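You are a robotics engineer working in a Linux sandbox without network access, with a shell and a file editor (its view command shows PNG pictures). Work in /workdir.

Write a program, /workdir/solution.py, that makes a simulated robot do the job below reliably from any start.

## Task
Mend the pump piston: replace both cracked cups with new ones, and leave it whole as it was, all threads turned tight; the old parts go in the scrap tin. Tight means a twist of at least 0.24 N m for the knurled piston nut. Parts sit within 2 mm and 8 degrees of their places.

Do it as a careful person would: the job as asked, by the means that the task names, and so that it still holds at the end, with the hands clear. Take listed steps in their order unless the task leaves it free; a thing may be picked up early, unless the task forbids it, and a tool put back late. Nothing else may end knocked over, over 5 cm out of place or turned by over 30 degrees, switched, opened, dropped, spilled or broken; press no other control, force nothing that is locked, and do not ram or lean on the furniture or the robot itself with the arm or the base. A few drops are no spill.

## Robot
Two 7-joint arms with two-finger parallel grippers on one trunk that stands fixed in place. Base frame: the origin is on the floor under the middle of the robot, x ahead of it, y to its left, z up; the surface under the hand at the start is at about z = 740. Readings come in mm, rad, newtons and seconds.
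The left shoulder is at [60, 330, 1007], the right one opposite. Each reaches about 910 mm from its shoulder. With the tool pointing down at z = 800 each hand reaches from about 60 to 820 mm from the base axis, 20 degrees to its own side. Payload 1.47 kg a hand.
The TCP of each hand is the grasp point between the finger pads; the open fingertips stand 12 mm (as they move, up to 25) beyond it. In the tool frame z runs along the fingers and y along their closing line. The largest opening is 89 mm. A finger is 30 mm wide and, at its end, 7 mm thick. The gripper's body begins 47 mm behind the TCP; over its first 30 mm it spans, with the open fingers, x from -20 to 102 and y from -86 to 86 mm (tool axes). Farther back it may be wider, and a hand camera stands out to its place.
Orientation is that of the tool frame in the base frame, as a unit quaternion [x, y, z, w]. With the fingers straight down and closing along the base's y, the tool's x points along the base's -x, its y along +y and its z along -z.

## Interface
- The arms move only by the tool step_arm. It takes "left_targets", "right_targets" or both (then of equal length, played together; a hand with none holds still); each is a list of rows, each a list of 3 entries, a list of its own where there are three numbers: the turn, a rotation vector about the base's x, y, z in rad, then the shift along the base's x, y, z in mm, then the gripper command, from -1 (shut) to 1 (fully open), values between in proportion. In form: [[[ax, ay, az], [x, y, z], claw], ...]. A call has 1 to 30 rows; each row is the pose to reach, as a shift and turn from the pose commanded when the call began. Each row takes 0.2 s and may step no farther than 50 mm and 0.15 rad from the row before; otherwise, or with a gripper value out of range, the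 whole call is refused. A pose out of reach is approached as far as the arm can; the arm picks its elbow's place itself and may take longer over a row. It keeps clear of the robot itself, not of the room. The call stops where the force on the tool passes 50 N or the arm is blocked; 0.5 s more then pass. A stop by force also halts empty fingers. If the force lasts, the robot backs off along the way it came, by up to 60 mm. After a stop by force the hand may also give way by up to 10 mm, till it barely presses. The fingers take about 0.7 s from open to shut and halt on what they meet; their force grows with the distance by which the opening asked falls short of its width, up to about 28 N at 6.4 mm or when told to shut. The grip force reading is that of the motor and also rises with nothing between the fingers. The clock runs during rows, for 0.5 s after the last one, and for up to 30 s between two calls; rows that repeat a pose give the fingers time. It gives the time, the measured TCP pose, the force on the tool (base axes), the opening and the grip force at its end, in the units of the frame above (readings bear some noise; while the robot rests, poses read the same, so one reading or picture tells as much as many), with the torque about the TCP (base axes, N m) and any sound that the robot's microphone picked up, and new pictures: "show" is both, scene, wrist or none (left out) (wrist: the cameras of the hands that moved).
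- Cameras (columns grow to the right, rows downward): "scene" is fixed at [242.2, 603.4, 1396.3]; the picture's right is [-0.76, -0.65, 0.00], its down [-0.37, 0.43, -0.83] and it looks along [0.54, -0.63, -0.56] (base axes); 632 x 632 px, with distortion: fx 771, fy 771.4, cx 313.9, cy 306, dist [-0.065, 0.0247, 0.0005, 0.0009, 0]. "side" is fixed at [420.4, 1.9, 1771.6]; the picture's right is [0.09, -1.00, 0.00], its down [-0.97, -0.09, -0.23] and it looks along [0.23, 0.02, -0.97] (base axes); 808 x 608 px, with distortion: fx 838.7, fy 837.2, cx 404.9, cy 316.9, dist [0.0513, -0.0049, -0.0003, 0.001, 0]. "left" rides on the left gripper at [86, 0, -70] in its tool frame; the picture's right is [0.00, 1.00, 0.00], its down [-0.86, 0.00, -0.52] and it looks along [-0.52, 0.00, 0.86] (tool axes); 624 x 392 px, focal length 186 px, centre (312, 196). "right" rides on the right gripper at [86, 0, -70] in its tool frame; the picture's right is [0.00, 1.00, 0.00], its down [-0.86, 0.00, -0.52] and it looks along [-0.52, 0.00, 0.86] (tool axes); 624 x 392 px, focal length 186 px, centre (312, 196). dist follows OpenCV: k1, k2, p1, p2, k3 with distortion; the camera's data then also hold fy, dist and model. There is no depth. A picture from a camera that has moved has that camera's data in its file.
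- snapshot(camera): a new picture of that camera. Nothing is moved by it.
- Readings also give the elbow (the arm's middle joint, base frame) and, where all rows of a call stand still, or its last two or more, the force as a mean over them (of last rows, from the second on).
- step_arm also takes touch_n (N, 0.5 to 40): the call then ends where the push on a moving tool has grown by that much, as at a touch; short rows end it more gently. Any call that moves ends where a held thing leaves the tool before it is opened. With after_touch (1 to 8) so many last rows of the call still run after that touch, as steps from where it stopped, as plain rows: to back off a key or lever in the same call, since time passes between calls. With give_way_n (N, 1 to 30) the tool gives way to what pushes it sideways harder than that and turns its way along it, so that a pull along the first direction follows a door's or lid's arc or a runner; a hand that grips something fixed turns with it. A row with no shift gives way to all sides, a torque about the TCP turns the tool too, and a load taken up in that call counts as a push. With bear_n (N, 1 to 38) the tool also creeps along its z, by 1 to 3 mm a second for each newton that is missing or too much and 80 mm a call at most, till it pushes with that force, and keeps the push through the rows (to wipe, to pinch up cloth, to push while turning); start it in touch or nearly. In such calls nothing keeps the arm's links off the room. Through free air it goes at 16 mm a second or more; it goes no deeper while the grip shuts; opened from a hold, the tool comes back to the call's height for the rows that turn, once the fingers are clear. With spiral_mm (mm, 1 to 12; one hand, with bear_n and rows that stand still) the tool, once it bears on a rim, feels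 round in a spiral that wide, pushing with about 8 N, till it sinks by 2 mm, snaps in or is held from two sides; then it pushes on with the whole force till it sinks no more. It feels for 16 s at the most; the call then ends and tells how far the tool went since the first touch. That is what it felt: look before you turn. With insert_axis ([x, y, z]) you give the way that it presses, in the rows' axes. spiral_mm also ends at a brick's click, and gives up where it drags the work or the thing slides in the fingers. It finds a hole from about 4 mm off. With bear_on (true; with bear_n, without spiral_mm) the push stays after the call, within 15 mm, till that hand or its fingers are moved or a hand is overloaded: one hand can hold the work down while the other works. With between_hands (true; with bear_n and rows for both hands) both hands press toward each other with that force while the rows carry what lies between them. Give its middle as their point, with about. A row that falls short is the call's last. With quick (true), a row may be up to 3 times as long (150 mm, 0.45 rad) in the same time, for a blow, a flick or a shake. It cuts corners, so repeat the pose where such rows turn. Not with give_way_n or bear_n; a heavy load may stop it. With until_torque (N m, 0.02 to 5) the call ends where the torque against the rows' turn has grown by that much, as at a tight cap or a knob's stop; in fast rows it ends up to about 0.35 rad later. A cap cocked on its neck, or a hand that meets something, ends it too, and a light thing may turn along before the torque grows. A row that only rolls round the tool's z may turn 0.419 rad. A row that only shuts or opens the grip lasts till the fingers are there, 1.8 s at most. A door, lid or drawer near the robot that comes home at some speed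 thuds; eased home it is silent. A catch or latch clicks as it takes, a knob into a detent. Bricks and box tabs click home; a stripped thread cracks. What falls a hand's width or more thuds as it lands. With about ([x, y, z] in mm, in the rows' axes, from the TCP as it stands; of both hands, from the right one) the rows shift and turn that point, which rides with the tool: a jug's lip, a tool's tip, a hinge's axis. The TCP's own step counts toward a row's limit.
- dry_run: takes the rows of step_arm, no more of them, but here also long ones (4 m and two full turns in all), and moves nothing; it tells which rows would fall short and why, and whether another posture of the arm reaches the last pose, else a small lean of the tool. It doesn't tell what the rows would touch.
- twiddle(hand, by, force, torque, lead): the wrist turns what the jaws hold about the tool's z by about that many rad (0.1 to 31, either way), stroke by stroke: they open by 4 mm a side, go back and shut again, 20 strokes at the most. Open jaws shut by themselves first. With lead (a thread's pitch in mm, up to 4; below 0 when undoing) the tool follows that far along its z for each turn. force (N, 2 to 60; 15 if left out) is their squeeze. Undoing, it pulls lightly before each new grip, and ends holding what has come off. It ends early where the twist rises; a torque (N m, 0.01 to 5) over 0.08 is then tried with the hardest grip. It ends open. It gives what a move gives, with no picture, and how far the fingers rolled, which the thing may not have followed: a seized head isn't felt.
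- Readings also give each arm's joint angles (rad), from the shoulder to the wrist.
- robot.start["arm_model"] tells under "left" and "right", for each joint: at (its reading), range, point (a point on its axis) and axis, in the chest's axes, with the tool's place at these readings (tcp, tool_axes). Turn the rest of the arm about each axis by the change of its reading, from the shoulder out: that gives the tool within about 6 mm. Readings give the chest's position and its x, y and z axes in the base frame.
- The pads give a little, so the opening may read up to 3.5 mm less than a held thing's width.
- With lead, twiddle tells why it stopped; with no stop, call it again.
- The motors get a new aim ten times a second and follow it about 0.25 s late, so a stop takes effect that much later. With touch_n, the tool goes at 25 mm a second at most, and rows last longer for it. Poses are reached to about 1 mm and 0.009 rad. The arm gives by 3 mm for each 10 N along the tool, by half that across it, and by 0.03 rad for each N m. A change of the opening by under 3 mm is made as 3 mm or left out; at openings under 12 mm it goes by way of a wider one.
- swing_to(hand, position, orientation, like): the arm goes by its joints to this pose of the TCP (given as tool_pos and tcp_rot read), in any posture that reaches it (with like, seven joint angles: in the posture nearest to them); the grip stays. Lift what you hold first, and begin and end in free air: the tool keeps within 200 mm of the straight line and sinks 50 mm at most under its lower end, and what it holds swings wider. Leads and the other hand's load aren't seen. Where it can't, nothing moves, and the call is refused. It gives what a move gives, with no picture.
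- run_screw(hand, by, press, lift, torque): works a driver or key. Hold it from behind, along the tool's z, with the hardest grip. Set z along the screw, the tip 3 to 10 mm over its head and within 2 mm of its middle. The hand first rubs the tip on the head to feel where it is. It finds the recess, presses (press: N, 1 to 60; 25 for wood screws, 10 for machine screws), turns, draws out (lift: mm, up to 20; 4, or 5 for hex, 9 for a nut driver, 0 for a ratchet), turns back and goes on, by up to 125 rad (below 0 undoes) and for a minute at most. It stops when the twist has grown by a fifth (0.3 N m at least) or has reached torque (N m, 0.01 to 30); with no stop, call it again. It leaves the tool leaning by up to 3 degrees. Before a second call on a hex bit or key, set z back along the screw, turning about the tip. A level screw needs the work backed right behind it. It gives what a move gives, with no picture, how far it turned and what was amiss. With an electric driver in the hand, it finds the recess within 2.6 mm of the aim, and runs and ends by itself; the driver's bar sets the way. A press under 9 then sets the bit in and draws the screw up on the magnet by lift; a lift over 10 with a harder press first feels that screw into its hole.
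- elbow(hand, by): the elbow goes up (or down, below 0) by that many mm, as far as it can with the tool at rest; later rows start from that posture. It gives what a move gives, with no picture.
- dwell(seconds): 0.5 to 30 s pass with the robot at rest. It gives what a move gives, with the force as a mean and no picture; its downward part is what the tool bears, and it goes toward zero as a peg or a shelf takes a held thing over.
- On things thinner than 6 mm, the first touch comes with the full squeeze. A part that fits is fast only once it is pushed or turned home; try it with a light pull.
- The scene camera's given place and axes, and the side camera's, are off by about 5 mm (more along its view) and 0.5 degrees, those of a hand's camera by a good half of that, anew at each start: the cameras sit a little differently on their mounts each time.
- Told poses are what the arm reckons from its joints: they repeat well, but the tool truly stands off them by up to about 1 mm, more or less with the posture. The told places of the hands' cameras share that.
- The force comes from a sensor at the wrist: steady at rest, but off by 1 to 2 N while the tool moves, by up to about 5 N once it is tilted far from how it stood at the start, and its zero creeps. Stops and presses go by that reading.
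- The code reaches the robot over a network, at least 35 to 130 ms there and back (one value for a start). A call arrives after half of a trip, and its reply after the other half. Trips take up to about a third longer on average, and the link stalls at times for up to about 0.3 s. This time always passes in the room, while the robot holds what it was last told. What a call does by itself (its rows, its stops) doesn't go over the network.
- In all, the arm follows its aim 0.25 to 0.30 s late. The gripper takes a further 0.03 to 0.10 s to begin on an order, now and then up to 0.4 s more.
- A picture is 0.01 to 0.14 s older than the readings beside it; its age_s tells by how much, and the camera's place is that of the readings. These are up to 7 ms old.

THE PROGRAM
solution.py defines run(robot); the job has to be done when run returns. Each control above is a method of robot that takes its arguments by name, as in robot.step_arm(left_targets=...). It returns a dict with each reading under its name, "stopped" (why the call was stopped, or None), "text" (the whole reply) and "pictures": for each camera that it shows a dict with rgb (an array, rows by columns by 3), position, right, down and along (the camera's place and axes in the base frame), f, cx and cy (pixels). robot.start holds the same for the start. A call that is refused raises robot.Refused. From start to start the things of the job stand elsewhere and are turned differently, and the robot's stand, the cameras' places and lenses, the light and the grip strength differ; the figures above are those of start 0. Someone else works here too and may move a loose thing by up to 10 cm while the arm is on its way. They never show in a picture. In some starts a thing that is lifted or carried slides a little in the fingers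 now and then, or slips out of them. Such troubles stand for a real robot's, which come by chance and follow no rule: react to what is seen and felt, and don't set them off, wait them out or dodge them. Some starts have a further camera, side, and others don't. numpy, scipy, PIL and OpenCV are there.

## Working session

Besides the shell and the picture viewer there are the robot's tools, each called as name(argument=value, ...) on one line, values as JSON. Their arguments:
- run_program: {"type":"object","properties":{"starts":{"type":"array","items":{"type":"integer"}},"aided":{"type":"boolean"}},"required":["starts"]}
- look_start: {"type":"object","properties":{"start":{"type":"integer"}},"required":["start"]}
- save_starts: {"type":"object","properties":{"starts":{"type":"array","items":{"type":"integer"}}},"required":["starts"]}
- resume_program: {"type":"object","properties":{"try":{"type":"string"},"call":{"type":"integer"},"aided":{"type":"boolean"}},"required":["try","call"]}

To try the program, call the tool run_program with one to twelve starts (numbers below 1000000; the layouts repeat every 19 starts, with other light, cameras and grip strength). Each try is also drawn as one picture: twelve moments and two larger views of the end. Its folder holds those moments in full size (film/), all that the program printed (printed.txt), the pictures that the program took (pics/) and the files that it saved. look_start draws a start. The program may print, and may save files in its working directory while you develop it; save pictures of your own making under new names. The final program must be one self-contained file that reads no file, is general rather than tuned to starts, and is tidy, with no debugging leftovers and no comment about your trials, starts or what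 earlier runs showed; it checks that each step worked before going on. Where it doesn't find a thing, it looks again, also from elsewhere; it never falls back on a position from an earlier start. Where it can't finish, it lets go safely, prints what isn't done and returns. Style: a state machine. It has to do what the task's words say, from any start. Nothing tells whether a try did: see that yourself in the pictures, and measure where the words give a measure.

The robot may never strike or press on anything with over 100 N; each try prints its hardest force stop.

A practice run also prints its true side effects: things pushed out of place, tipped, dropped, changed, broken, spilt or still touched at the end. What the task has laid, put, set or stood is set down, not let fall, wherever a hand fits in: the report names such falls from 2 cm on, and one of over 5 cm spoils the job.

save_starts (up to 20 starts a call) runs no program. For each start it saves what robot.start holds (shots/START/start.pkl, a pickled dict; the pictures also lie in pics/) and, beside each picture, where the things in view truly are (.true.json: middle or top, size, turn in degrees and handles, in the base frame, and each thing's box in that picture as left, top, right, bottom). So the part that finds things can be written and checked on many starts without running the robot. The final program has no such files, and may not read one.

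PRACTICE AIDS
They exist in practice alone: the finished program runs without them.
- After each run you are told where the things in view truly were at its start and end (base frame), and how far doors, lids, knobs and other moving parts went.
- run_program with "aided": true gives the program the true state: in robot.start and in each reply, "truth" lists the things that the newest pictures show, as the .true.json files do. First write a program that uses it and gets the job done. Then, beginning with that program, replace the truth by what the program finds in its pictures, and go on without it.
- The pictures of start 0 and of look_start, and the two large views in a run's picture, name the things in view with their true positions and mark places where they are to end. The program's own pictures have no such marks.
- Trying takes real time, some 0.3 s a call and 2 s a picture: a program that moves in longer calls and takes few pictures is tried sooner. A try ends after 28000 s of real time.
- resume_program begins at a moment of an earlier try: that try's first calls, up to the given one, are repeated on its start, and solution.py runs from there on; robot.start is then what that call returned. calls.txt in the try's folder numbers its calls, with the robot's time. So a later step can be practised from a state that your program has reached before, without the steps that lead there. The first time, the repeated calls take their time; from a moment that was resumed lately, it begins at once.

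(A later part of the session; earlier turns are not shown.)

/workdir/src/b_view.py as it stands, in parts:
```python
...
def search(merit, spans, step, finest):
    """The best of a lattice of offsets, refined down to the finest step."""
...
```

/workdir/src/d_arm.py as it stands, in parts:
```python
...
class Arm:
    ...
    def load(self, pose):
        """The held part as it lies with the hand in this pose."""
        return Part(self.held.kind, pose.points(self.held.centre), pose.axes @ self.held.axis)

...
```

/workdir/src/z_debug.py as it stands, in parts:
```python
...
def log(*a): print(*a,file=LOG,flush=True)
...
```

```bash
cd /workdir && cat src/e_job.py
```

```text
# ---------------------------------------------------------------- the job

TILTS = (0, 10, -10, 15, -15, 20, -20, 25, -25, 30, -30, 35, -35)
OLD_STACK = ["cracked cup", "spacer", "cracked cup", "follower", "nut"]
NEW_STACK = [kind for kind, _ in STACK] + ["nut"]
SEATS = [seat for _, seat in STACK] + [NUT_SEAT]


class Job:
    """The state machine. Each state is a method that returns the next state, or None at the end."""
    SETBACKS = 25

    def __init__(self, robot):
        self.robot = robot
        self.arms = [Arm(robot, "left"), Arm(robot, "right")]
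        self.fitter = self.arms[0]      # the arm that works at the piston
        self.active = None              # the one arm that is away from its home pose
        self.bench = Bench()
        self.stack = list(OLD_STACK)    # what is on the rod, from below
        self.in_doubt = None            # a part that may or may not be on the rod
        self.owed = 0                   # cracked cups that are off the rod but not in the tin
        self.rod_known = self.tight = self.done = False

    def run(self):
        state, setbacks = self.survey, 0
        while state is not None:
            try:
                self.bench.kinds = [k for k in SHAPES if self.stack.count(k) < max(OLD_STACK.count(k), NEW_STACK.count(k)) or k == "cracked cup"]
                self.steps = getattr(self, "steps", 0) + 1
                if self.steps > 90:
                    break
                state = state()
            except (Setback, self.robot.Refused) as trouble:
                setbacks += 1
                print(f"Setback in {state.__name__}: {trouble}")
                if setbacks <= self.SETBACKS:
                    state = self.recover
                else:
                    state = self.give_up if setbacks == self.SETBACKS + 1 else None
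        print("The piston is mended." if self.done else f"Not done: {self.what_is_left()}.")

    def what_is_left(self):
        left = [f"the rod carries {', '.join(self.stack) or 'nothing'}"] * (self.stack != NEW_STACK)
        left += ["the nut is not tight"] * (not self.tight)
        left += [f"{self.owed} cracked cup(s) lie outside the tin"] * (self.owed > 0)
        return "; ".join(left) or "the last check was not passed"

    # ---- states

    def survey(self):
        """Calibrate both hand cameras, and map the table."""
        views = []
        for arm in self.arms:
            arm.set_opening(FULL_GAP)
            arm.go_home()
        for arm in self.arms:
            for pose in self.lookouts(arm)[:2]:
                self.use(arm).travel(pose, rest=1)
                if not arm.correction.any():
                    correction, contrast = camera_correction(arm.look())
                    if contrast < 10:
                        raise Setback(f"the {arm.name} camera does not show its fingers")
                    arm.correction = correction
                views.append(arm.look())
        fixture = find_box(views, BLUE, FIXTURE_HALF, 8)
        for arm, pose in itertools.takewhile(lambda _: fixture is None, self.tour(skip=2)):
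            self.use(arm).travel(pose)
            views.append(arm.look())
            fixture = find_box(views, BLUE, FIXTURE_HALF, 8)
        if fixture is None:
            raise Setback("the piston is not to be seen")
        self.bench.fixture, self.bench.rod = fixture, at(fixture.centre, 0)
        for view in views:
            self.bench.update(view, within=500)
        self.bench.tin = find_box(views, RED, TIN_HALF, TIN_HEIGHT) or self.bench.tin
        self.bench.map_clutter(views)
        self.fitter = min(self.arms, key=lambda arm: apart(arm.shoulder, fixture.centre))
        return self.find_rod

    def find_rod(self):
        """Look at the rod's end from four sides: the mean is its axis, the spread the camera's error."""
        arm, bench = self.use(self.fitter), self.bench
        arm.travel(self.at_rod(SAFE_Z), rest=1)
        view = arm.look()
        guess, contrast = find_rod_end(view, bench.rod, 12)
        bench.update(view)
        bench.map_clutter([view])
        places, views = [], []
        for roll in ROLL[0] + 90 * np.arange(4):
            if contrast < .12:
                raise Setback("the rod's end is not to be seen")
            arm.move(arm.over(guess, TABLE_Z + ROD_TOP + 22, roll), rest=2)
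            views.append(arm.look())
            place, contrast = find_rod_end(views[-1], guess, 3)
            places.append(place)
        bench.rod = np.mean(places, 0)
        errors = np.array([(place - bench.rod) @ view.tool_axes for place, view in zip(places, views)])
        if np.abs(errors - errors.mean(0)).max() > 1.2:
            raise Setback("the views of the rod disagree")
        arm.correction = arm.correction - errors.mean(0)
        for view in views:
            bench.update(view)
        bench.map_clutter(views)
        self.rod_known = True
        return self.choose

    def choose(self):
        if self.owed:
            return self.scrap
        if "cracked cup" in self.stack:
            return self.unscrew if self.stack[-1] == "nut" else self.strip
        if self.stack != NEW_STACK:
            return self.fetch
        return self.inspect if self.tight else self.screw_on

    def unscrew(self):
        """Undo the nut stroke by stroke until a light pull lifts it."""
        arm = self.use(self.fitter)
        height = self.look_at_rod()
        if height is None:
            raise Setback("the nut is not to be seen on the rod")
        self.tight = False
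        for _ in range(14):
            self.take_nut(height, undo=True)
            rise = PITCH * (ROLL[1] - ROLL[0]) / 360
            if arm.roll(ROLL[1] - ROLL[0], rise):
                raise Setback("the nut does not turn")
            height = min(height + rise, ROD_TOP - 4.5)
            before = arm.read("ft_force")[2]
            self.in_doubt = self.stack.pop()
            arm.move(arm.pose.raised(2.5), step=1.25, rest=2)
            if before - arm.read("ft_force")[2] < 2.5:
                return self.lift_off
            self.stack.append(self.in_doubt)
            self.in_doubt = None
            arm.move(arm.pose.raised(-2.5))
            arm.release()
        raise Setback("the nut does not come off")

    def strip(self):
        """Grip the rod's topmost part."""
        arm, kind = self.use(self.fitter), self.stack[-1]
        height = self.look_at_rod()
        part = self.on_rod(kind, SEATS[len(self.stack) - 1] if height is None else height)
        arm.set_opening(part.shape.width + 16)
        pose = self.at_rod(0).bringing(grip_point(part.shape, 0), part.centre)
        arm.move(pose.raised(12))
        if arm.move(pose, step=4, rest=1, touch_n=8):
            raise Setback(f"the fingers met something beside the {kind}")
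        self.in_doubt = self.stack.pop()
        if not arm.grip(part):
            raise Setback(f"the {kind} is not between the fingers")
        return self.lift_off

    def lift_off(self):
        """Draw the held part off the rod."""
        arm = self.fitter
        clear = TABLE_Z + ROD_TOP + 6 - arm.load(arm.pose).points()[:, 2].min()
        if arm.move(arm.pose.raised(max(clear, 0)), step=5, touch_n=14):
            raise Setback(f"the {arm.held.kind} sticks on the rod")
        arm.move(arm.pose.level(SAFE_Z), rest=1)
        self.check_hold(arm)
        self.in_doubt = None
        if arm.held.kind == "cracked cup":
            self.owed += 1
            return self.put_in_tin
        return self.park

    def park(self):
        """Set the held part down on a free spot that the arm which needs it next can reach."""
        arm = self.active
        taker = self.fitter
        if arm.held.kind == "cracked cup":
            taker = min(self.arms, key=lambda a: apart(a.shoulder, self.find_tin().centre))
        for _ in range(4):
            pose = self.plan_parking(arm, taker)
            arm.travel(pose.level(SAFE_Z), rest=1)
            self.check_hold(arm)
            if self.is_free(arm, pose):
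                self.set_down(arm, pose, TABLE_Z)
                return self.choose
        raise Setback("there is no free spot on the table")

    def scrap(self):
        """Pick a cracked cup off the table, with a grip that also serves at the tin."""
        tin = self.find_tin()
        part = self.find("cracked cup")
        for tilt, arm in itertools.product(TILTS, sorted(self.arms, key=lambda a: apart(a.shoulder, tin.centre))):
            plan = plan_hand(arm, self.bench, part, tilt, part.shape.width + 16, but=part)
            if plan and self.plan_tin(arm, tilt, grip_point(part.shape, tilt)):
                return self.put_in_tin if self.pick(arm, part, plan[1]) else self.scrap
        return self.park if self.pick_anyhow(part) else self.scrap

    def put_in_tin(self):
        """Set the held cracked cup down in the tin, or on the table if this grip does not reach it."""
        arm = self.active
        for _ in range(4):
            if self.bench.tin is None:
                self.find_tin(arm)
            pose = self.plan_tin(arm, arm.pose.tilt, arm.held.centre)
            if pose is None:
                break
            planned = self.bench.tin
            arm.travel(pose.level(SAFE_Z), rest=1)
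            self.check_hold(arm)
            if self.bench.tin is planned:
                break
            if self.bench.tin is not None and apart(planned.centre, self.bench.tin.centre) < 12:
                pose = self.plan_tin(arm, arm.pose.tilt, arm.held.centre, near=pose)
                if pose is None:
                    break
                arm.move(pose.level(SAFE_Z))
                self.set_down(arm, pose, TABLE_Z + TIN_FLOOR)
                self.owed -= 1
                return self.choose
        return self.park

    def fetch(self):
        """Get the next part into the fitter's upright hand; from afar it comes by way of the table."""
        part = self.find(NEW_STACK[len(self.stack)])
        plan = plan_hand(self.fitter, self.bench, part, 0, part.shape.width + 16, but=part)
        if plan:
            return self.fit if self.pick(self.fitter, part, plan[1]) else self.fetch
        return self.park if self.pick_anyhow(part) else self.fetch

    def fit(self):
        """Lower the held part over the rod, down to its seat; the nut, down to the start of its thread."""
        arm, kind = self.fitter, self.fitter.held.kind
        seat = SEATS[len(self.stack)]
        arm.travel(self.at_rod(SAFE_Z), rest=1)
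        self.check_hold(arm)

        def with_underside_at(height):
            return self.at_rod(0).bringing(arm.held.centre, self.on_rod(kind, height).centre)

        def underside():
            return arm.load(arm.pose).centre[2] - arm.held.shape.height / 2 - TABLE_Z

        goal = ROD_TOP - 4.5 if kind == "nut" else seat
        self.in_doubt = kind
        arm.move(with_underside_at(ROD_TOP + 5), rest=1)
        for force in (4, 8, 12):
            arm.move(with_underside_at(goal - 4), step=3 if kind != "nut" else 1.5, touch_n=force)
            if underside() < goal + 2:
                break
            arm.play([(0 * Z, 0 * Z)] * 3, arm.pose, bear_n=force + 2, spiral_mm=3)
        if underside() > goal + 2:
            raise Setback(f"the {kind} does not go down on the rod")
        if kind == "nut" and underside() < goal - 3:
            print("nut passes the thread"); return None
        self.stack.append(kind)
        self.in_doubt = None
        arm.release()
        if kind != "nut":
            height = self.look_at_rod()
            if height != seat:
                self.in_doubt = self.stack.pop()
                raise Setback(f"the {kind} is not on its seat")
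        return self.choose

    def screw_on(self):
        """Run the nut down its thread stroke by stroke, and tighten it."""
        arm = self.use(self.fitter)
        height = self.look_at_rod()
        if height is None:
            self.in_doubt = self.stack.pop()
            raise Setback("the nut is not to be seen on the rod")
        height = min(height, ROD_TOP - 4.5)
        for _ in range(12):
            stroke = min(ROLL[1] - ROLL[0], (height - NUT_SEAT - 1) / PITCH * 360)
            if stroke < 45:
                break
            self.take_nut(height, undo=False)
            stopped = arm.roll(-stroke, -PITCH * stroke / 360, until_torque=.25)
            arm.release()
            if stopped:
                break
            height -= PITCH * stroke / 360
        return self.tighten

    def tighten(self):
        arm = self.fitter
        nut = self.on_rod("nut", NUT_SEAT)
        arm.move(self.at_rod(0, 180).bringing(grip_point(nut.shape, 0), nut.centre), rest=1)
        arm.reading = self.robot.twiddle(hand=arm.name, by=2 * np.pi * 1.5, force=14, torque=TIGHT, lead=PITCH)
        arm.adopt_measured()
        arm.opening = arm.gap
        rose = "torque" in (arm.reading["stopped"] or "")
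        height = self.look_at_rod()
        if not rose:
            raise Setback("the nut has not come to a stop")
        if height != NUT_SEAT:
            print("Setback in tighten: the nut is jammed above its seat")
            return self.unscrew
        self.tight = True
        return self.choose

    def inspect(self):
        """Count the cracked cups in the tin, and take the hands away."""
        self.done = True
        self.use(None)
        return None

    def recover(self):
        """Let go of anything that is stuck or lost, back off, and find out what is on the rod."""
        arm = self.active
        if arm is not None:
            arm.adopt_measured()
            on_rod = self.bench.rod is not None and apart(arm.pose.tcp, self.bench.rod) < 15 \
                and arm.pose.tcp[2] < SAFE_Z - 15
            if arm.held is not None and arm.still_holds() and not on_rod:
                return self.park
            arm.held = None
            arm.set_opening(max(arm.opening, arm.gap + 10, 66) if arm.gap < 75 else FULL_GAP)
            arm.move(arm.pose.level(max(SAFE_Z, arm.pose.tcp[2])), step=20)
        if not self.rod_known:
            return self.survey
        if self.in_doubt:
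            self.stack.append(self.in_doubt)
            if self.look_at_rod() is None:
                self.owed += self.stack.pop() == "cracked cup"
            self.in_doubt = None
        return self.choose

    def give_up(self):
        self.use(None)
        return None

    # ---- steps that the states share

    def use(self, arm):
        """Make this the working arm, after sending the other one home."""
        if self.active is not None and self.active is not arm:
            self.active.go_home()
        self.active = arm
        return arm

    def at_rod(self, z, roll=ROLL[0] + 10):
        return self.fitter.over(self.bench.rod, z, roll)

    def on_rod(self, kind, height):
        return Part(kind, at(self.bench.rod, TABLE_Z + height + SHAPES[kind].height / 2), Z)

    def look_at_rod(self):
        """The height of the part that should be topmost on the rod: its seat, higher up, or None."""
        arm = self.use(self.fitter)
        pose = self.at_rod(TABLE_Z + ROD_TOP + 36)
        if apart(arm.pose.tcp, pose.tcp) < 5:
            arm.move(arm.pose.level(pose.tcp[2]))
            arm.move(pose, rest=1)
        else:
            arm.travel(pose, rest=1)
        if arm.gap < 60:
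            arm.set_opening(66)
        view = arm.look()
        seat = SEATS[len(self.stack) - 1]
        height, merit = height_on_rod(view, self.bench.rod, self.stack[-1], seat)
        self.bench.update(view)
        if merit < .6:
            return None
        return seat if height < seat + 3.5 else height

    def take_nut(self, height, undo):
        """Wind the open hand back to the start of a stroke, and grip the nut."""
        arm = self.fitter
        nut = self.on_rod("nut", height)
        roll = ROLL[0] if undo == (arm.side > 0) else ROLL[1]
        pose = self.at_rod(0, roll).bringing(grip_point(nut.shape, 0), nut.centre)
        if abs(pose.yaw - arm.pose.yaw) > 20:
            arm.roll(pose.yaw - arm.pose.yaw)
        arm.move(pose, step=15, rest=1)
        if not arm.grip(nut):
            raise Setback("the nut is not between the fingers")

    @staticmethod
    def lookouts(arm):
        """Poses that show this arm's side of the table: near, far, and from further viewpoints."""
        spots = [(330, 200, 190, 30, 0), (540, 150, 280, 30, 25), (560, 330, 240, 30, 10), (640, 170, 220, 180, 0),
                 (480, -40, 240, 30, 10), (420, 330, 240, 110, 0), (420, 100, 240, 180, 0), (600, 60, 220, 100, 0)]
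        return [arm.over((x, arm.side * y), TABLE_Z + z, roll, tilt) for x, y, z, roll, tilt in spots]

    def tour(self, skip=0, only=None):
        arms = [only] if only else sorted(self.arms, key=lambda arm: arm is not self.active)
        return [(arm, pose) for arm in arms for pose in self.lookouts(arm)[skip:]]

    def look_round(self, wanted, what, only=None):
        """Go from lookout to lookout until wanted() gives something."""
        for arm, pose in self.tour(only=only):
            if wanted() is not None:
                break
            self.use(arm).travel(pose, rest=1)
            self.observe(arm, within=450)
        if wanted() is None:
            raise Setback(f"the {what} is not to be seen")
        return wanted()

    def find_tin(self, only=None):
        return self.look_round(lambda: self.bench.tin, "scrap tin", only)

    def find(self, kind):
        def nearest():
            parts = [p for p in self.bench.parts
                     if p.kind == kind and not (kind == "cracked cup" and self.bench.in_tin(p))]
            return min(parts, key=lambda p: (p.score < SURE, apart(p.centre, self.fitter.shoulder)), default=None)

        return self.look_round(nearest, kind)

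    def observe(self, arm, view=None, **where):
        view = view or arm.look()
        if arm.held is not None:
            view.hide(view.from_tool(arm.held.points()))
        self.bench.update(view, **where)
        return view

    def check_hold(self, arm):
        """See that the part is still in the hand, and take in the rest of that picture."""
        view = arm.look()
        expected = Part(arm.held.kind, view.from_tool(arm.held.centre), view.tool_axes @ arm.held.axis)
        seen = in_hand(view, expected)
        TRACE("hold", arm, view, expected, seen)
        if not arm.still_holds():
            raise Setback(f"the {arm.held.kind} is no longer in the {arm.name} hand")
        self.observe(arm, view)

    def pick(self, arm, part, pose):
        """Take a part off the table and lift it. False if a closer look calls for another plan."""
        def there(tolerance):
            same_kind = [p for p in self.bench.parts if p.kind == part.kind and p.axis @ part.axis > .9]
            return next((p for p in same_kind if apart(p.centre, part.centre) < tolerance), None)

        local = pose.local(part.centre)
        self.use(arm).travel(pose.level(SAFE_Z), rest=1)
        arm.set_opening(part.shape.width + 16)
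        for rise, tolerance in ((34, 12), (None, 5)):
            self.observe(arm)
            part = there(tolerance)
            if part is None:
                return False
            pose = pose.bringing(local, part.centre)
            if self.bench.clearance(pose.points(hand_points(arm.opening)), part) < 2:
                return False
            if rise:
                arm.move(pose.raised(rise), rest=2)
        TRACE("pick", arm, part)
        if arm.move(pose, step=5, rest=1, touch_n=6):
            raise Setback(f"the fingers met something beside the {part.kind}")
        if not arm.grip(part):
            raise Setback(f"the {part.kind} is not between the fingers")
        self.bench.parts = [p for p in self.bench.parts if p is not part]
        self.check_hold(arm)
        arm.move(pose.raised(30), step=15)
        return True

    def pick_anyhow(self, part):
        """Take a part with whichever arm and tilt suit its place best."""
        plans = [(plan_hand(arm, self.bench, part, tilt, part.shape.width + 16, but=part), arm)
                 for arm in self.arms for tilt in TILTS]
        plans = [(plan, arm) for plan, arm in plans if plan]
        if not plans:
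            self.bench.parts = [p for p in self.bench.parts if p is not part]
            raise Setback(f"no hand gets at the {part.kind}")
        (_, pose), arm = min(plans, key=lambda item: item[0][0])
        return self.pick(arm, part, pose)

    def plan_parking(self, arm, taker):
        bench, load = self.bench, arm.load(arm.pose)
        spots = lattice(np.arange(340, 600, 20), np.arange(-320, 321, 20), [TABLE_Z + load.shape.height / 2])
        room = [bench.fixture.distance(spots) - 10, bench.room_at(spots) - 40, apart(spots, bench.rod) - 70]
        room += [apart(spots, p.centre) - p.shape.radius for p in bench.parts]
        room += [bench.tin.distance(spots)] if bench.tin is not None else []
        cost = apart(spots, bench.rod) + apart(spots, taker.shoulder) / 4 + 8 * np.maximum(75 - np.min(room, 0), 0)
        for spot in spots[np.argsort(cost)[:40]]:
            part = Part(load.kind, spot, Z)
            plan = plan_hand(arm, bench, part, arm.pose.tilt, load.shape.width + 14, arm.held.centre)
            if plan and plan_hand(taker, bench, part, 0, load.shape.width + 16):
                return plan[1]
        raise Setback("there is no free spot on the table")

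    def plan_tin(self, arm, tilt, local, near=None):
        """The best pose for setting a cracked cup down in the tin, or None."""
        bench, shape, options = self.bench, SHAPES["cracked cup"], []
        for u, v in lattice((-38, 38, -28, 28, 0), (0, -12, 12)):
            cup = Part("cracked cup", bench.tin.point(u, v, TABLE_Z + TIN_FLOOR + shape.height / 2), Z)
            if near is not None and apart(cup.centre, near.points(local)) > 20 or bench.clearance(cup.points()) < 4:
                continue
            plan = plan_hand(arm, bench, cup, tilt, shape.width + 8, local)
            if plan:
                options.append((plan[0] - abs(u) / 8, plan[1]))
        return min(options, key=lambda option: option[0], default=(0, None))[1]

    def is_free(self, arm, pose):
        points = np.vstack([pose.points(hand_points(arm.held.shape.width + 14)), arm.load(pose).points()])
        return self.bench.clearance(points) > 4

    def set_down(self, arm, pose, floor):
        """Lower the held part until it touches, let go, and see that it lies there."""
        pose = pose.raised(floor - arm.load(pose).points()[:, 2].min())
        arm.move(pose.raised(40 if floor > TABLE_Z else 32))
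        for force in (3, 5):
            arm.move(pose.raised(-5), step=3, touch_n=force)
            if arm.pose.tcp[2] < pose.tcp[2] + 4:
                break
        else:
            arm.move(pose.raised(40))
            raise Setback(f"something lies under the {arm.held.kind}")
        load = arm.load(arm.pose)
        arm.release(8 if floor > TABLE_Z else 14)
        arm.move(arm.pose.raised(38), step=15, rest=1)
        self.bench.parts.append(replace(resting(load.kind, load.centre, Z, floor), score=SOMETHING))
        self.observe(arm)


def run(robot):
    Job(robot).run()
```

```bash
cd /workdir && cat tl.py && cat ev.py && ls runs && ls runs/010_start5 | head -20 && ls runs/010_start5/pics | wc -l && nproc
```

```text
"""offline: load a run's views with the current sources"""
import sys,pickle,json,glob,os,time
exec(''.join(open(f'/workdir/src/{n}.py').read() for n in ('a_head','b_view','c_find','d_arm')))
from PIL import Image
from vis0 import sheet
PAL=np.array([(60,120,60),(170,170,170),(255,80,0),(0,0,255),(0,150,255),(0,255,255),(40,0,40)],np.uint8)
class Run:
    def __init__(s,d):
        d=glob.glob(f'/workdir/runs/{d}*')[0] if not os.path.isdir(d) else d
        s.d=d; s.meta=pickle.load(open(d+'/views.pkl','rb')); s.V=s.meta['views']
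        s.files=sorted([f for f in glob.glob(d+'/pics/*.png') if not os.path.basename(f).startswith('000') and ('left' in f or 'right' in f)],key=lambda f:int(os.path.basename(f).split('_')[0]))
    def view(s,k,corr=None):
        f=s.files[k]; p=json.load(open(f[:-4]+'.json')); p['rgb']=np.array(Image.open(f).convert('RGB'))
        m=s.V[k]; return View(p,m['corr'] if corr is None else corr,m['gap'])
    def at(s,n): return [k for k,m in enumerate(s.V) if m['n']==n][0]
    def call(s,n): return s.view(s.at(n))
def bgr(v,g=.7): return np.clip(255*(v.rgb/255)**g,0,255).astype(np.uint8)[...,::-1].copy()
def crop(v,parts,half=55,sc=4,centre=None):
    u=np.round(v.project(parts[0].centre if centre is None else centre)).astype(int)
    u=np.clip(u,-100,[720,490])
    im=cv2.copyMakeBorder(bgr(v),200,200,200,200,0)[u[1]-half+200:u[1]+half+200,u[0]-half+200:u[0]+half+200]
    im=cv2.resize(im,None,fx=sc,fy=sc,interpolation=cv2.INTER_CUBIC)
    for p in parts:
        for q in (v.project(p.shape.outline(p.centre,p.axis,v.eye)[0])-u+half+0.5)*sc-0.5: cv2.circle(im,tuple(np.round(q).astype(int)),1,(255,255,0),-1)
    return im
def rr(v,n=1): return np.round(np.asarray(v,float),n).tolist()
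"""ev.py run-prefixes: finder against truth"""
from tl import *
from multiprocessing import Pool
from collections import Counter,defaultdict
cv2.setNumThreads(1)
KIND={'new cup':'cup','cracked cup':'cracked cup','piston spacer':'spacer','piston follower':'follower','knurled piston nut':'nut'}
def ori(kind,tilt): 
    o='up' if tilt<30 else 'down' if tilt>150 else 'side'
    return 'up' if o=='down' and kind in('nut','spacer') else o
def one(d):
    R=Run(d); out=[]; b=Bench(); b.rod=R.meta['rod']; b.fixture=Rectangle(*R.meta['fixture'],FIXTURE_HALF)
    for k,m in enumerate(R.V):
        if not m['corr'].any(): continue
        v=R.view(k); v.hide(*b.piston_bodies())
        if m['held'] is not None: v.hide(v.from_tool(Part(*m['held']).points()))
        b.tin=find_box([v],RED,TIN_HALF,TIN_HEIGHT) or b.tin
        T=[t for t in m['truth'] if t['name'] in KIND and t['centre'][2]<790 and (m['held'] is None or np.linalg.norm(np.array(t['centre'])-v.tcp)>45)]
        F=find_parts(v,b,list(SHAPES),None,450) if hasattr(b,'floor_at') else find_parts(v,b.tin,list(SHAPES),None,450)
        used=set()
        for t in T:
            kind=KIND[t['name']]; c=np.array(t['centre'],float)
            vis=np.mean(v.labels_at(Part(kind,c,Z).points())!=HIDDEN); dist=np.linalg.norm(c-v.eye)
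            f=[p for p in F if apart(p.centre,c)<28]
            if f: p=f[0]; used.add(id(p)); out.append((d,m['n'],(kind,ori(kind,t['tilt'])),(p.kind,ori(p.kind,np.degrees(np.arccos(p.axis[2])))),p.score,apart(p.centre,c),vis,dist,c))
            elif apart(c,v.eye)<440: out.append((d,m['n'],(kind,ori(kind,t['tilt'])),None,0,0,vis,dist,c))
        out+=[(d,m['n'],None,(p.kind,round(p.axis[2])),p.score,0,1,np.linalg.norm(p.centre-v.eye),p.centre) for p in F if id(p) not in used and not any('centre' in t and apart(t['centre'],p.centre)<28 for t in m['truth'] if t['name'] in KIND)]
    return out
if __name__=='__main__':
    D=sorted(sum([glob.glob(f'runs/{a}*') for a in sys.argv[1:]],[]))
    O=sum(Pool(os.cpu_count()).map(one,D),[]); pickle.dump(O,open('ev.pkl','wb'))
    G=defaultdict(list)
    for o in O: G[(str(o[2]),str(o[3]),'full' if o[6]>.9 else 'part')].append(o)
    for k,g in sorted(G.items()):
        if k[2]=='part' and (k[1]=='None' or k[0]==k[1]): continue
        s=np.array([o[4:8] for o in g]); print(*k,len(g),'score',rr(np.percentile(s[:,0],(5,50,100)),2),'err',rr(np.percentile(s[:,1],(50,95))),'dist',rr(np.percentile(s[:,3],(0,50)),0),'' if k[0]==k[1] else [(o[0][5:],o[1]) for o in sorted(g,key=lambda o:-o[4])[:2]])
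002_start2
003_start2
004_start2
005_start2
006_start2
007_start0
007_start1
007_start12
007_start14
007_start18
007_start2
007_start5
007_start8
008_start1
009_start1
010_start0
010_start14
010_start15
010_start16
010_start18
010_start2
010_start3
010_start4
010_start5
010_start6
010_start7
010_start9
calls.txt
film
film.png
log.txt
pics
printed.txt
solution.py
views.pkl
128
2
```

```bash
cd /workdir && python - <<'E'
import pickle
d=pickle.load(open('runs/010_start5/views.pkl','rb'))
v=d['views'][20]
print({k:x for k,x in v.items() if k!='truth'})
for t in v['truth']: print(t)
E
```

```text
{'n': 130, 'hand': 'right', 'corr': array([ 1.10282283, -1.63095233, -5.25100186]), 'gap': 59.5, 'held': None, 'state': 'put_in_tin'}
{'name': 'new cup', 'centre': [713.0, -174.0, 747.0], 'size': [52.0, 51.0, 15.0], 'yaw': -175.0, 'tilt': 0, 'foot_top_z': [740.0, 755.0]}
{'name': 'piston spacer', 'centre': [600.0, -110.0, 830.0], 'size': [39.0, 37.0, 23.0], 'yaw': -90.0, 'tilt': 0, 'foot_top_z': [819.0, 842.0]}
{'name': 'new cup', 'centre': [509.0, 58.0, 747.0], 'size': [52.0, 51.0, 15.0], 'yaw': 154.0, 'tilt': 0, 'foot_top_z': [740.0, 755.0]}
{'name': 'piston follower', 'centre': [460.0, -60.0, 751.0], 'size': [39.0, 37.0, 23.0], 'yaw': -68.0, 'tilt': 0, 'foot_top_z': [740.0, 763.0]}
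{'name': 'knurled piston nut', 'centre': [486.0, -167.0, 747.0], 'size': [36.0, 36.0, 15.0], 'yaw': 121.0, 'tilt': 0, 'foot_top_z': [740.0, 755.0]}
{'name': 'cracked cup', 'centre': [600.0, -110.0, 822.0], 'size': [52.0, 51.0, 15.0], 'yaw': -90.0, 'tilt': 0, 'foot_top_z': [815.0, 830.0]}
{'name': 'cracked cup', 'centre': [681.0, -377.0, 751.0], 'size': [52.0, 51.0, 15.0], 'yaw': -167.0, 'tilt': 0, 'foot_top_z': [744.0, 759.0]}
{'name': 'scrap', 'top': [680.0, -340.0, 744.0], 'size': [154.0, 104.0], 'yaw': -90.0}
{'name': 'scrap tin', 'centre': [680.0, -340.0, 755.0], 'size': [160.0, 110.0, 30.0], 'yaw': -90.0, 'tilt': 0, 'foot_top_z': [740.0, 770.0]}
{'name': 'piston leaflet', 'centre': [952.0, -142.0, 873.0], 'size': [420.0, 193.0, 265.0], 'yaw': -96.0, 'tilt': 0, 'foot_top_z': [740.0, 1005.0]}
{'name': 'sealed tallow tin', 'centre': [1000.0, -560.0, 777.0], 'size': [100.0, 100.0, 74.0], 'yaw': -108.0, 'tilt': 0, 'foot_top_z': [740.0, 814.0]}
```

```bash
cd /workdir && time python ev.py 009 010
```

```text
('cracked cup', 'up') ('cracked cup', 'down') full 4 score [0.87, 0.9, 0.97] err [1.0, 1.1] dist [272.0, 285.0] [('010_start14', 186), ('009_start1', 439)]
('cracked cup', 'up') ('cracked cup', 'up') full 345 score [0.75, 0.86, 0.98] err [1.3, 4.8] dist [128.0, 370.0] 
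('cracked cup', 'up') ('follower', 'side') part 2 score [0.55, 0.58, 0.63] err [4.8, 5.6] dist [311.0, 357.0] [('009_start1', 480), ('010_start5', 176)]
('cracked cup', 'up') ('nut', 'up') part 2 score [0.58, 0.58, 0.59] err [11.9, 15.3] dist [316.0, 376.0] [('010_start5', 162), ('010_start6', 325)]
('cracked cup', 'up') None full 21 score [0.0, 0.0, 0.0] err [0.0, 0.0] dist [150.0, 402.0] [('009_start1', 197), ('009_start1', 259)]
('cup', 'up') ('cup', 'down') full 1 score [0.61, 0.61, 0.61] err [1.2, 1.2] dist [265.0, 265.0] [('010_start4', 109)]
('cup', 'up') ('cup', 'down') part 3 score [0.72, 0.81, 0.88] err [2.1, 4.9] dist [348.0, 394.0] [('010_start4', 8), ('010_start4', 116)]
('cup', 'up') ('cup', 'side') full 13 score [0.62, 0.71, 0.75] err [19.3, 22.8] dist [314.0, 376.0] [('010_start9', 109), ('010_start2', 109)]
('cup', 'up') ('cup', 'side') part 6 score [0.51, 0.58, 0.68] err [20.4, 23.5] dist [228.0, 301.0] [('010_start9', 152), ('010_start2', 111)]
('cup', 'up') ('cup', 'up') full 547 score [0.69, 0.93, 1.0] err [1.5, 4.4] dist [139.0, 319.0] 
('follower', 'up') ('cracked cup', 'down') part 1 score [0.87, 0.87, 0.87] err [1.8, 1.8] dist [263.0, 263.0] [('010_start3', 130)]
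('follower', 'up') ('follower', 'down') full 7 score [0.88, 0.89, 0.91] err [1.3, 1.5] dist [270.0, 275.0] [('009_start1', 264), ('010_start3', 151)]
('follower', 'up') ('follower', 'down') part 3 score [0.8, 0.8, 0.83] err [2.4, 5.7] dist [249.0, 268.0] [('010_start15', 208), ('010_start5', 174)]
('follower', 'up') ('follower', 'up') full 192 score [0.81, 0.89, 0.98] err [1.2, 5.2] dist [124.0, 273.0] 
('follower', 'up') ('nut', 'up') part 1 score [0.72, 0.72, 0.72] err [2.1, 2.1] dist [227.0, 227.0] [('010_start6', 291)]
('nut', 'up') ('follower', 'down') full 15 score [0.85, 0.86, 0.91] err [2.6, 5.3] dist [273.0, 293.0] [('009_start1', 376), ('010_start9', 190)]
('nut', 'up') ('follower', 'up') full 5 score [0.87, 0.88, 0.96] err [1.2, 4.1] dist [265.0, 273.0] [('010_start15', 238), ('009_start1', 385)]
('nut', 'up') ('nut', 'up') full 343 score [0.76, 0.89, 0.98] err [1.3, 4.6] dist [130.0, 271.0] 
('nut', 'up') None full 1 score [0.0, 0.0, 0.0] err [0.0, 0.0] dist [262.0, 262.0] [('010_start0', 122)]
('spacer', 'side') ('spacer', 'side') full 11 score [0.65, 0.69, 0.77] err [3.4, 4.0] dist [158.0, 264.0] 
('spacer', 'up') ('cup', 'down') full 2 score [0.87, 0.9, 0.93] err [2.5, 2.8] dist [265.0, 266.0] [('010_start6', 228), ('010_start6', 183)]
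('spacer', 'up') ('cup', 'down') part 2 score [0.86, 0.88, 0.9] err [2.3, 2.5] dist [251.0, 251.0] [('010_start6', 235), ('010_start6', 176)]
('spacer', 'up') ('spacer', 'side') part 1 score [0.54, 0.54, 0.54] err [12.2, 12.2] dist [208.0, 208.0] [('010_start7', 198)]
('spacer', 'up') ('spacer', 'up') full 73 score [0.79, 0.9, 1.0] err [1.4, 3.2] dist [121.0, 294.0] 
None ('cracked cup', -1) full 1 score [0.49, 0.49, 0.49] err [0.0, 0.0] dist [398.0, 398.0] [('009_start1', 351)]
None ('cracked cup', 0) full 2 score [0.54, 0.57, 0.6] err [0.0, 0.0] dist [368.0, 370.0] [('010_start7', 244), ('010_start6', 291)]
None ('cracked cup', 1) full 17 score [0.75, 0.83, 0.89] err [0.0, 0.0] dist [403.0, 428.0] [('009_start1', 346), ('009_start1', 337)]
None ('cup', 1) full 1 score [0.46, 0.46, 0.46] err [0.0, 0.0] dist [304.0, 304.0] [('010_start6', 131)]
None ('follower', -1) full 3 score [0.82, 0.83, 0.85] err [0.0, 0.0] dist [251.0, 251.0] [('009_start1', 331), ('009_start1', 340)]
None ('follower', 0) full 8 score [0.5, 0.57, 0.6] err [0.0, 0.0] dist [388.0, 397.0] [('010_start7', 286), ('010_start6', 224)]
None ('follower', 1) full 1 score [0.46, 0.46, 0.46] err [0.0, 0.0] dist [482.0, 482.0] [('010_start3', 16)]
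None ('nut', 0) full 15 score [0.51, 0.62, 0.65] err [0.0, 0.0] dist [416.0, 468.0] [('010_start5', 135), ('010_start5', 261)]
None ('nut', 1) full 9 score [0.5, 0.81, 0.88] err [0.0, 0.0] dist [147.0, 349.0] [('009_start1', 328), ('009_start1', 337)]
real	2m9.149s
user	4m2.656s
sys	0m4.199s
```

View /workdir/runs/010_start5/film.png

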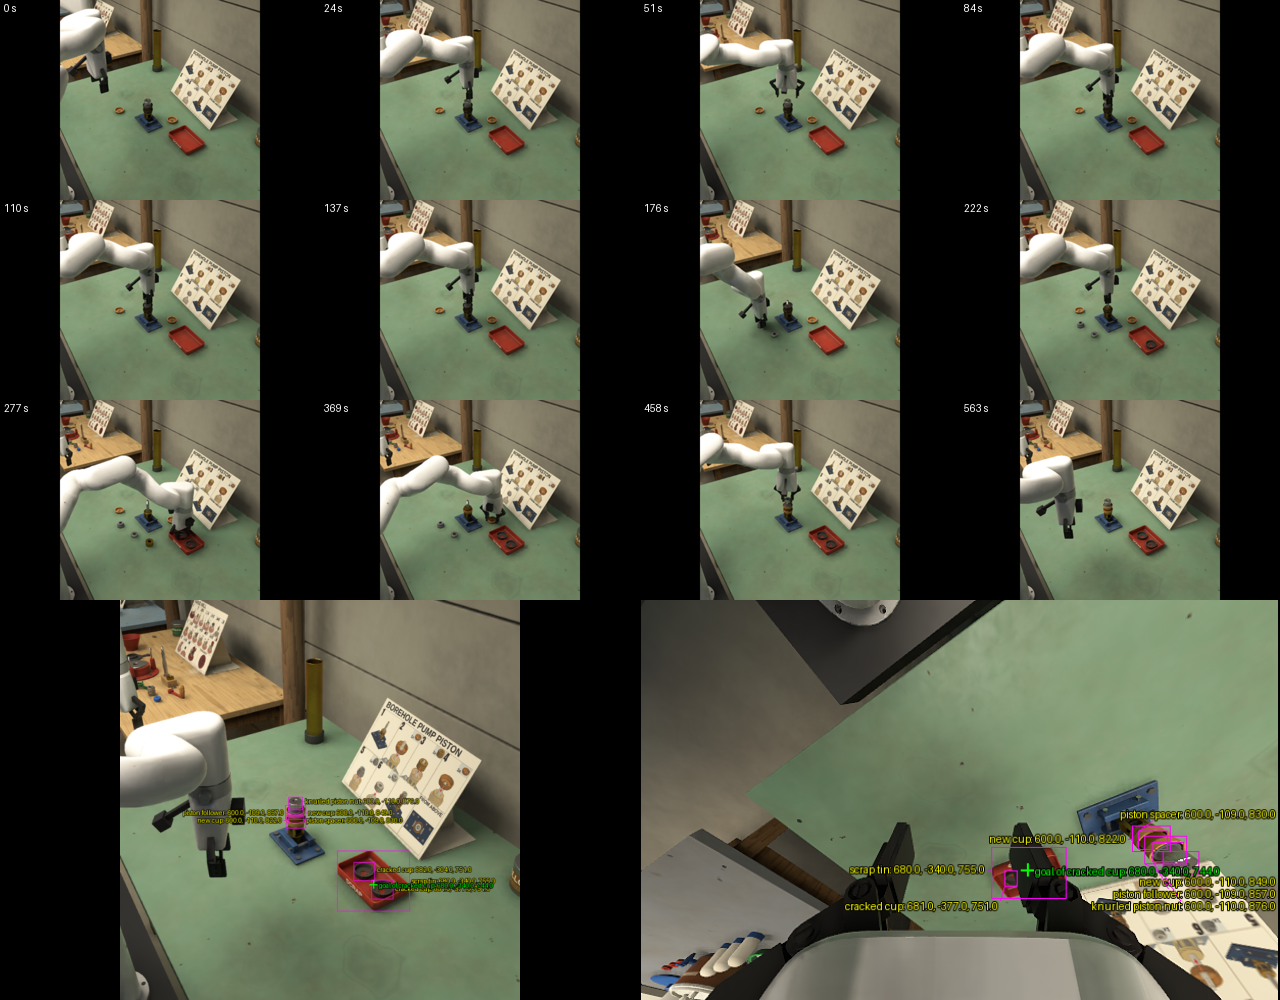

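```bash
cd /workdir && cat holds.py | head -30; python holds.py 010 | cut -c1-230 | head -60; python holds.py 009 | cut -c1-230 | head -30
```

```text
import re,sys,glob,numpy as np
for d in sorted(sum([glob.glob(f'runs/{a}*') for a in sys.argv[1:]],[])):
    L=open(d+'/log.txt').read().split('\n'); out=[]; st=''; n=0
    for l in L:
        m=re.match(r' *(\d+) ',l)
        if m: n=m.group(1)
        if l.startswith('=='): st=l.split()[1]
        m=re.match(r'  HOLD (.*?) exp (\[.*?\]) d_tool (\[.*?\]) lean (\d+) score ([\d.]+) TRUE (.*?) (\[.*?\]) tilt (\d+)',l)
        if m:
            e,dt,t=eval(m.group(2)),eval(m.group(3)),eval(m.group(7)); dd=np.array(t)-e; tilt=int(m.group(8))
            if abs(dd[2]+.5)>1.3 or tilt%180>1: out.append(f'{n}:{st}:{m.group(1)} d={np.round(dd,1).tolist()} tilt{tilt} seen{dt}/{m.group(4)}/{m.group(5)}')
        if 'left the tool' in l and 'g=0' in l: out.append(f'{n}:{st} SLIP '+re.search(r'd=\[.*?\]',l).group(0)+re.search(r'p=\[.*?\]',l).group(0)+re.search(r'row \d+',l).group(0))
    print(d); [print('   ',o) for o in out]
runs/010_start0
runs/010_start14
runs/010_start15
    97:lift_off:nut d=[0.5, 3.3, 3.9] tilt0 seen[-2.26, -0.0, -2.63]/0/0.72
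    99:park:nut d=[0.6, 1.2, 2.4] tilt0 seen[-2.04, 0.0, -2.85]/0/0.75
    174:lift_off:cracked cup d=[-0.4, 3.4, -0.1] tilt2 seen[0.37, 0.0, -0.48]/0/0.81
    176:put_in_tin:cracked cup d=[1.2, 3.1, 0.8] tilt5 seen[-1.37, 0.0, -0.3]/0/0.71
    220:fit SLIP d=[97.4, 147.8, 0.0]p=[571.1, -156.9, 936.4]row 4
runs/010_start16
runs/010_start18
    158:lift_off:cracked cup d=[0.4, 0.7, 1.1] tilt0 seen[-1.0, -0.0, -1.93]/0/0.88
    160:park:cracked cup d=[0.0, -0.1, 1.2] tilt0 seen[-1.15, 0.0, -1.33]/0/0.88
runs/010_start2
    169:lift_off:cracked cup d=[0.2, -0.1, -1.9] tilt0 seen[-3.22, -0.0, 3.22]/0/0.75
runs/010_start3
    97:lift_off:nut d=[1.3, -0.5, 1.7] tilt0 seen[-2.48, -0.0, -0.52]/0/0.72
    99:park SLIP d=[-58.2, 36.1, 0.0]p=[552.4, 99.8, 936.7]row 9
runs/010_start4
runs/010_start5
    91:park SLIP d=[-139.9, -50.9, 0.0]p=[458.6, -159.7, 936.4]row 5
    195:fit:cup d=[-0.9, 0.0, -1.9] tilt0 seen[0.93, -0.0, 0.59]/0/0.82
    271:fetch SLIP d=[0.0, 0.0, 30.0]p=[486.2, -166.6, 797.2]row 2
runs/010_start6
    82:lift_off SLIP d=[0.0, 0.0, 19.1]p=[649.1, -9.8, 935.8]row 2
    224:fetch:cup d=[0.8, -0.2, 1.0] tilt0 seen[0.7, -0.0, -2.56]/0/0.92
    248:fetch:spacer d=[0.8, 0.3, 1.0] tilt0 seen[-0.63, 0.0, -0.96]/0/0.95
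runs/010_start7
    89:lift_off SLIP d=[0.0, 0.0, 19.1]p=[647.5, -7.1, 939.1]row 2
    105:lift_off:nut d=[1.3, -1.7, -2.7] tilt0 seen[-0.04, -0.0, 1.85]/0/0.85
    106:park SLIP d=[-128.4, -71.7, 0.0]p=[520.0, -80.3, 935.6]row 5
    139:put_in_tin:cracked cup d=[1.2, -2.5, 1.4] tilt4 seen[-1.67, 0.0, -1.78]/0/0.75
    248:fit:cup d=[0.2, -1.2, 1.0] tilt0 seen[1.48, 0.0, -2.63]/0/0.82
    290:fit:cup d=[-0.2, -1.5, 0.7] tilt3 seen[1.44, 0.0, -1.81]/0/0.81
    329:fit SLIP d=[0.0, 0.0, 138.8]p=[523.5, -72.3, 937.6]row 4
runs/010_start9
runs/009_start1
    311:fit SLIP d=[129.1, 71.7, 0.0]p=[635.3, -18.0, 936.6]row 4
    418:fetch SLIP d=[0.0, 0.0, 30.0]p=[518.8, -80.7, 797.3]row 2
    465:fit SLIP d=[131.7, 62.8, 0.0]p=[643.4, -13.0, 936.6]row 4
```

```bash
cd /workdir && python - <<'E'
import json,glob
for s in range(19):
    seen={}
    for f in glob.glob(f'shots/{s}/pics/*.true.json'):
        d=json.load(open(f)); d=d if isinstance(d,list) else d.get('things',d)
        for t in d:
            if 'centre' in t: seen[(t['name'],tuple(t['centre']))]=t
    print(s,[(t['name'][:9],*[int(c) for c in t['centre'][:2]],t['tilt']) for t in seen.values() if t['name'] in('new cup','scrap tin','knurled piston nut','piston leaflet')])
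E
```

```text
0 [('new cup', 670, 232, 0), ('new cup', 770, 41, 0), ('knurled p', 650, 40, 0)]
1 [('new cup', 704, 320, 0), ('new cup', 753, 186, 0), ('knurled p', 650, -10, 0)]
2 [('new cup', 477, 23, 0), ('new cup', 599, 219, 0), ('knurled p', 600, -10, 0)]
3 [('new cup', 738, -37, 0), ('new cup', 603, 187, 0), ('knurled p', 650, 40, 0)]
4 [('new cup', 532, -3, 0), ('new cup', 750, 133, 0), ('knurled p', 650, -10, 0)]
5 [('new cup', 713, -174, 0), ('new cup', 509, 58, 0), ('knurled p', 600, -110, 0)]
6 [('new cup', 579, 146, 0), ('new cup', 708, 118, 0), ('knurled p', 650, -10, 0)]
7 [('new cup', 658, 126, 0), ('new cup', 716, 256, 0), ('knurled p', 650, -10, 0)]
8 [('new cup', 598, 103, 0), ('new cup', 688, 84, 0), ('knurled p', 650, -60, 0)]
9 [('new cup', 525, 101, 0), ('new cup', 683, 229, 0), ('knurled p', 600, -10, 0)]
10 [('new cup', 732, 198, 0), ('new cup', 505, 28, 0), ('knurled p', 650, -60, 0)]
11 [('new cup', 480, -23, 0), ('new cup', 502, 68, 0), ('knurled p', 600, -60, 0)]
12 [('new cup', 525, 136, 0), ('new cup', 634, 161, 0), ('knurled p', 600, -10, 0), ('scrap tin', 680, -240, 0)]
13 [('new cup', 620, 132, 0), ('new cup', 523, 46, 0), ('knurled p', 600, -110, 0)]
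14 [('new cup', 692, 59, 0), ('new cup', 446, 231, 0), ('knurled p', 600, 90, 0), ('scrap tin', 680, -140, 0)]
15 [('new cup', 418, 50, 0), ('new cup', 755, -124, 0), ('knurled p', 600, -110, 0)]
16 [('new cup', 545, -29, 0), ('new cup', 715, 218, 0), ('knurled p', 650, -60, 0)]
17 [('new cup', 473, 61, 0), ('new cup', 445, 144, 0), ('knurled p', 600, -10, 0), ('scrap tin', 680, -240, 0)]
18 [('new cup', 705, -2, 0), ('new cup', 678, 268, 0), ('knurled p', 600, 90, 0)]
```

```bash
cd /workdir && python - <<'E'
import re,glob
for d in sorted(glob.glob('runs/010*')):
    L=[l for l in open(d+'/log.txt') if re.match(r' *\d+ t=',l)]
    out=[]
    for a,b in zip(L,L[1:]):
        if 'd=[0.0, 0.0, 2.5]' in b:
            z=lambda l:eval(re.search(r'p=(\[.*?\])',l).group(1))[2]; F=lambda l:eval(re.search(r'F=(\[.*?\])',l).group(1))[2]
            out.append(f'{z(b)-z(a):.1f}/{F(a)-F(b):.1f}')
    print(d[9:],' '.join(out[:22]))
E
grep -n "SETBACK" runs/010_*/log.txt | cut -c1-150 | awk -F: '{print $1,$3}' | sort | uniq -c | sort -k2 | head -50
```

```text
start0 0.0/3.7 0.0/6.5 0.0/3.3 0.0/4.4 0.0/4.7 0.0/3.9 0.0/4.5 1.7/0.3
start14 0.0/6.3 0.0/4.4 0.0/4.0 0.0/5.1 0.0/5.0 0.0/4.5 0.0/4.4 2.3/0.1
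start15 0.0/2.9 0.0/3.1 0.0/1.1 0.0/4.7 0.0/4.8 0.0/3.8 0.0/2.8 3.0/-0.4
start16 0.0/3.9 0.0/6.6 0.0/6.9 0.0/4.5 0.1/7.2 0.0/4.7 0.0/6.7 3.1/0.5
start18 0.0/2.4 0.0/4.3 0.0/1.8 0.0/3.2 0.0/3.3 0.0/2.7 0.0/2.6 3.1/0.6
start2 0.0/5.6 0.0/7.7 0.0/5.2 0.1/3.1 0.0/5.2 0.0/5.3 0.0/4.5 2.7/-0.2
start3 0.0/2.4 0.0/2.8 0.0/2.7 0.0/2.5 0.0/2.5 0.0/3.1 0.0/3.0 2.6/0.2
start4 0.0/4.7 0.0/4.4 0.0/6.8 0.0/4.2 0.0/4.6 0.0/4.7 0.0/3.8 2.8/0.9
start5 0.0/6.0 0.0/5.4 0.0/5.4 0.1/5.3 0.0/5.1 0.0/7.3 0.0/2.6 2.7/0.4
start6 0.0/2.7 0.0/2.6 0.0/1.8 0.0/2.9 0.0/3.0 0.0/1.7 0.0/5.4 2.7/0.8
start7 0.0/3.6 0.0/2.5 0.0/2.1 0.0/3.8 0.0/2.6 0.0/2.5 0.0/2.4 2.3/0.7
start9 0.0/4.4 0.0/4.6 0.0/7.4 0.0/4.7 0.0/4.3 0.0/3.3 0.0/4.8 2.9/1.4
      7 runs/010_start0/log.txt !! SETBACK the cracked cup is not between the fingers
      7 runs/010_start14/log.txt !! SETBACK the cracked cup is not between the fingers
      1 runs/010_start15/log.txt !! SETBACK the nut sticks on the rod
      5 runs/010_start15/log.txt !! SETBACK the spacer is not between the fingers
      1 runs/010_start15/log.txt !! SETBACK the spacer slipped out of the right hand
      6 runs/010_start16/log.txt !! SETBACK the cracked cup is not between the fingers
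      1 runs/010_start16/log.txt !! SETBACK the rod's end is not to be seen
      1 runs/010_start18/log.txt !! SETBACK the cracked cup is no longer in the left hand
      4 runs/010_start18/log.txt !! SETBACK the cracked cup is not between the fingers
      2 runs/010_start18/log.txt !! SETBACK the nut sticks on the rod
      2 runs/010_start2/log.txt !! SETBACK the cracked cup is no longer in the right hand
      5 runs/010_start2/log.txt !! SETBACK the cracked cup is not between the fingers
      5 runs/010_start3/log.txt !! SETBACK the cracked cup is not between the fingers
      1 runs/010_start3/log.txt !! SETBACK the nut slipped out of the left hand
      1 runs/010_start3/log.txt !! SETBACK the nut sticks on the rod
      7 runs/010_start4/log.txt !! SETBACK the cracked cup is not between the fingers
      2 runs/010_start5/log.txt !! SETBACK the nut slipped out of the right hand
      1 runs/010_start5/log.txt !! SETBACK the right arm fell short of its goal
      1 runs/010_start5/log.txt !! SETBACK the spacer slipped out of the right hand
      1 runs/010_start6/log.txt !! SETBACK the nut slipped out of the right hand
      1 runs/010_start6/log.txt !! SETBACK the nut sticks on the rod
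      1 runs/010_start7/log.txt !! SETBACK the cup slipped out of the left hand
      3 runs/010_start7/log.txt !! SETBACK the nut slipped out of the right hand
      1 runs/010_start7/log.txt !! SETBACK the nut sticks on the rod
      1 runs/010_start7/log.txt !! SETBACK the spacer slipped out of the right hand
      7 runs/010_start9/log.txt !! SETBACK the cracked cup is not between the fingers
```

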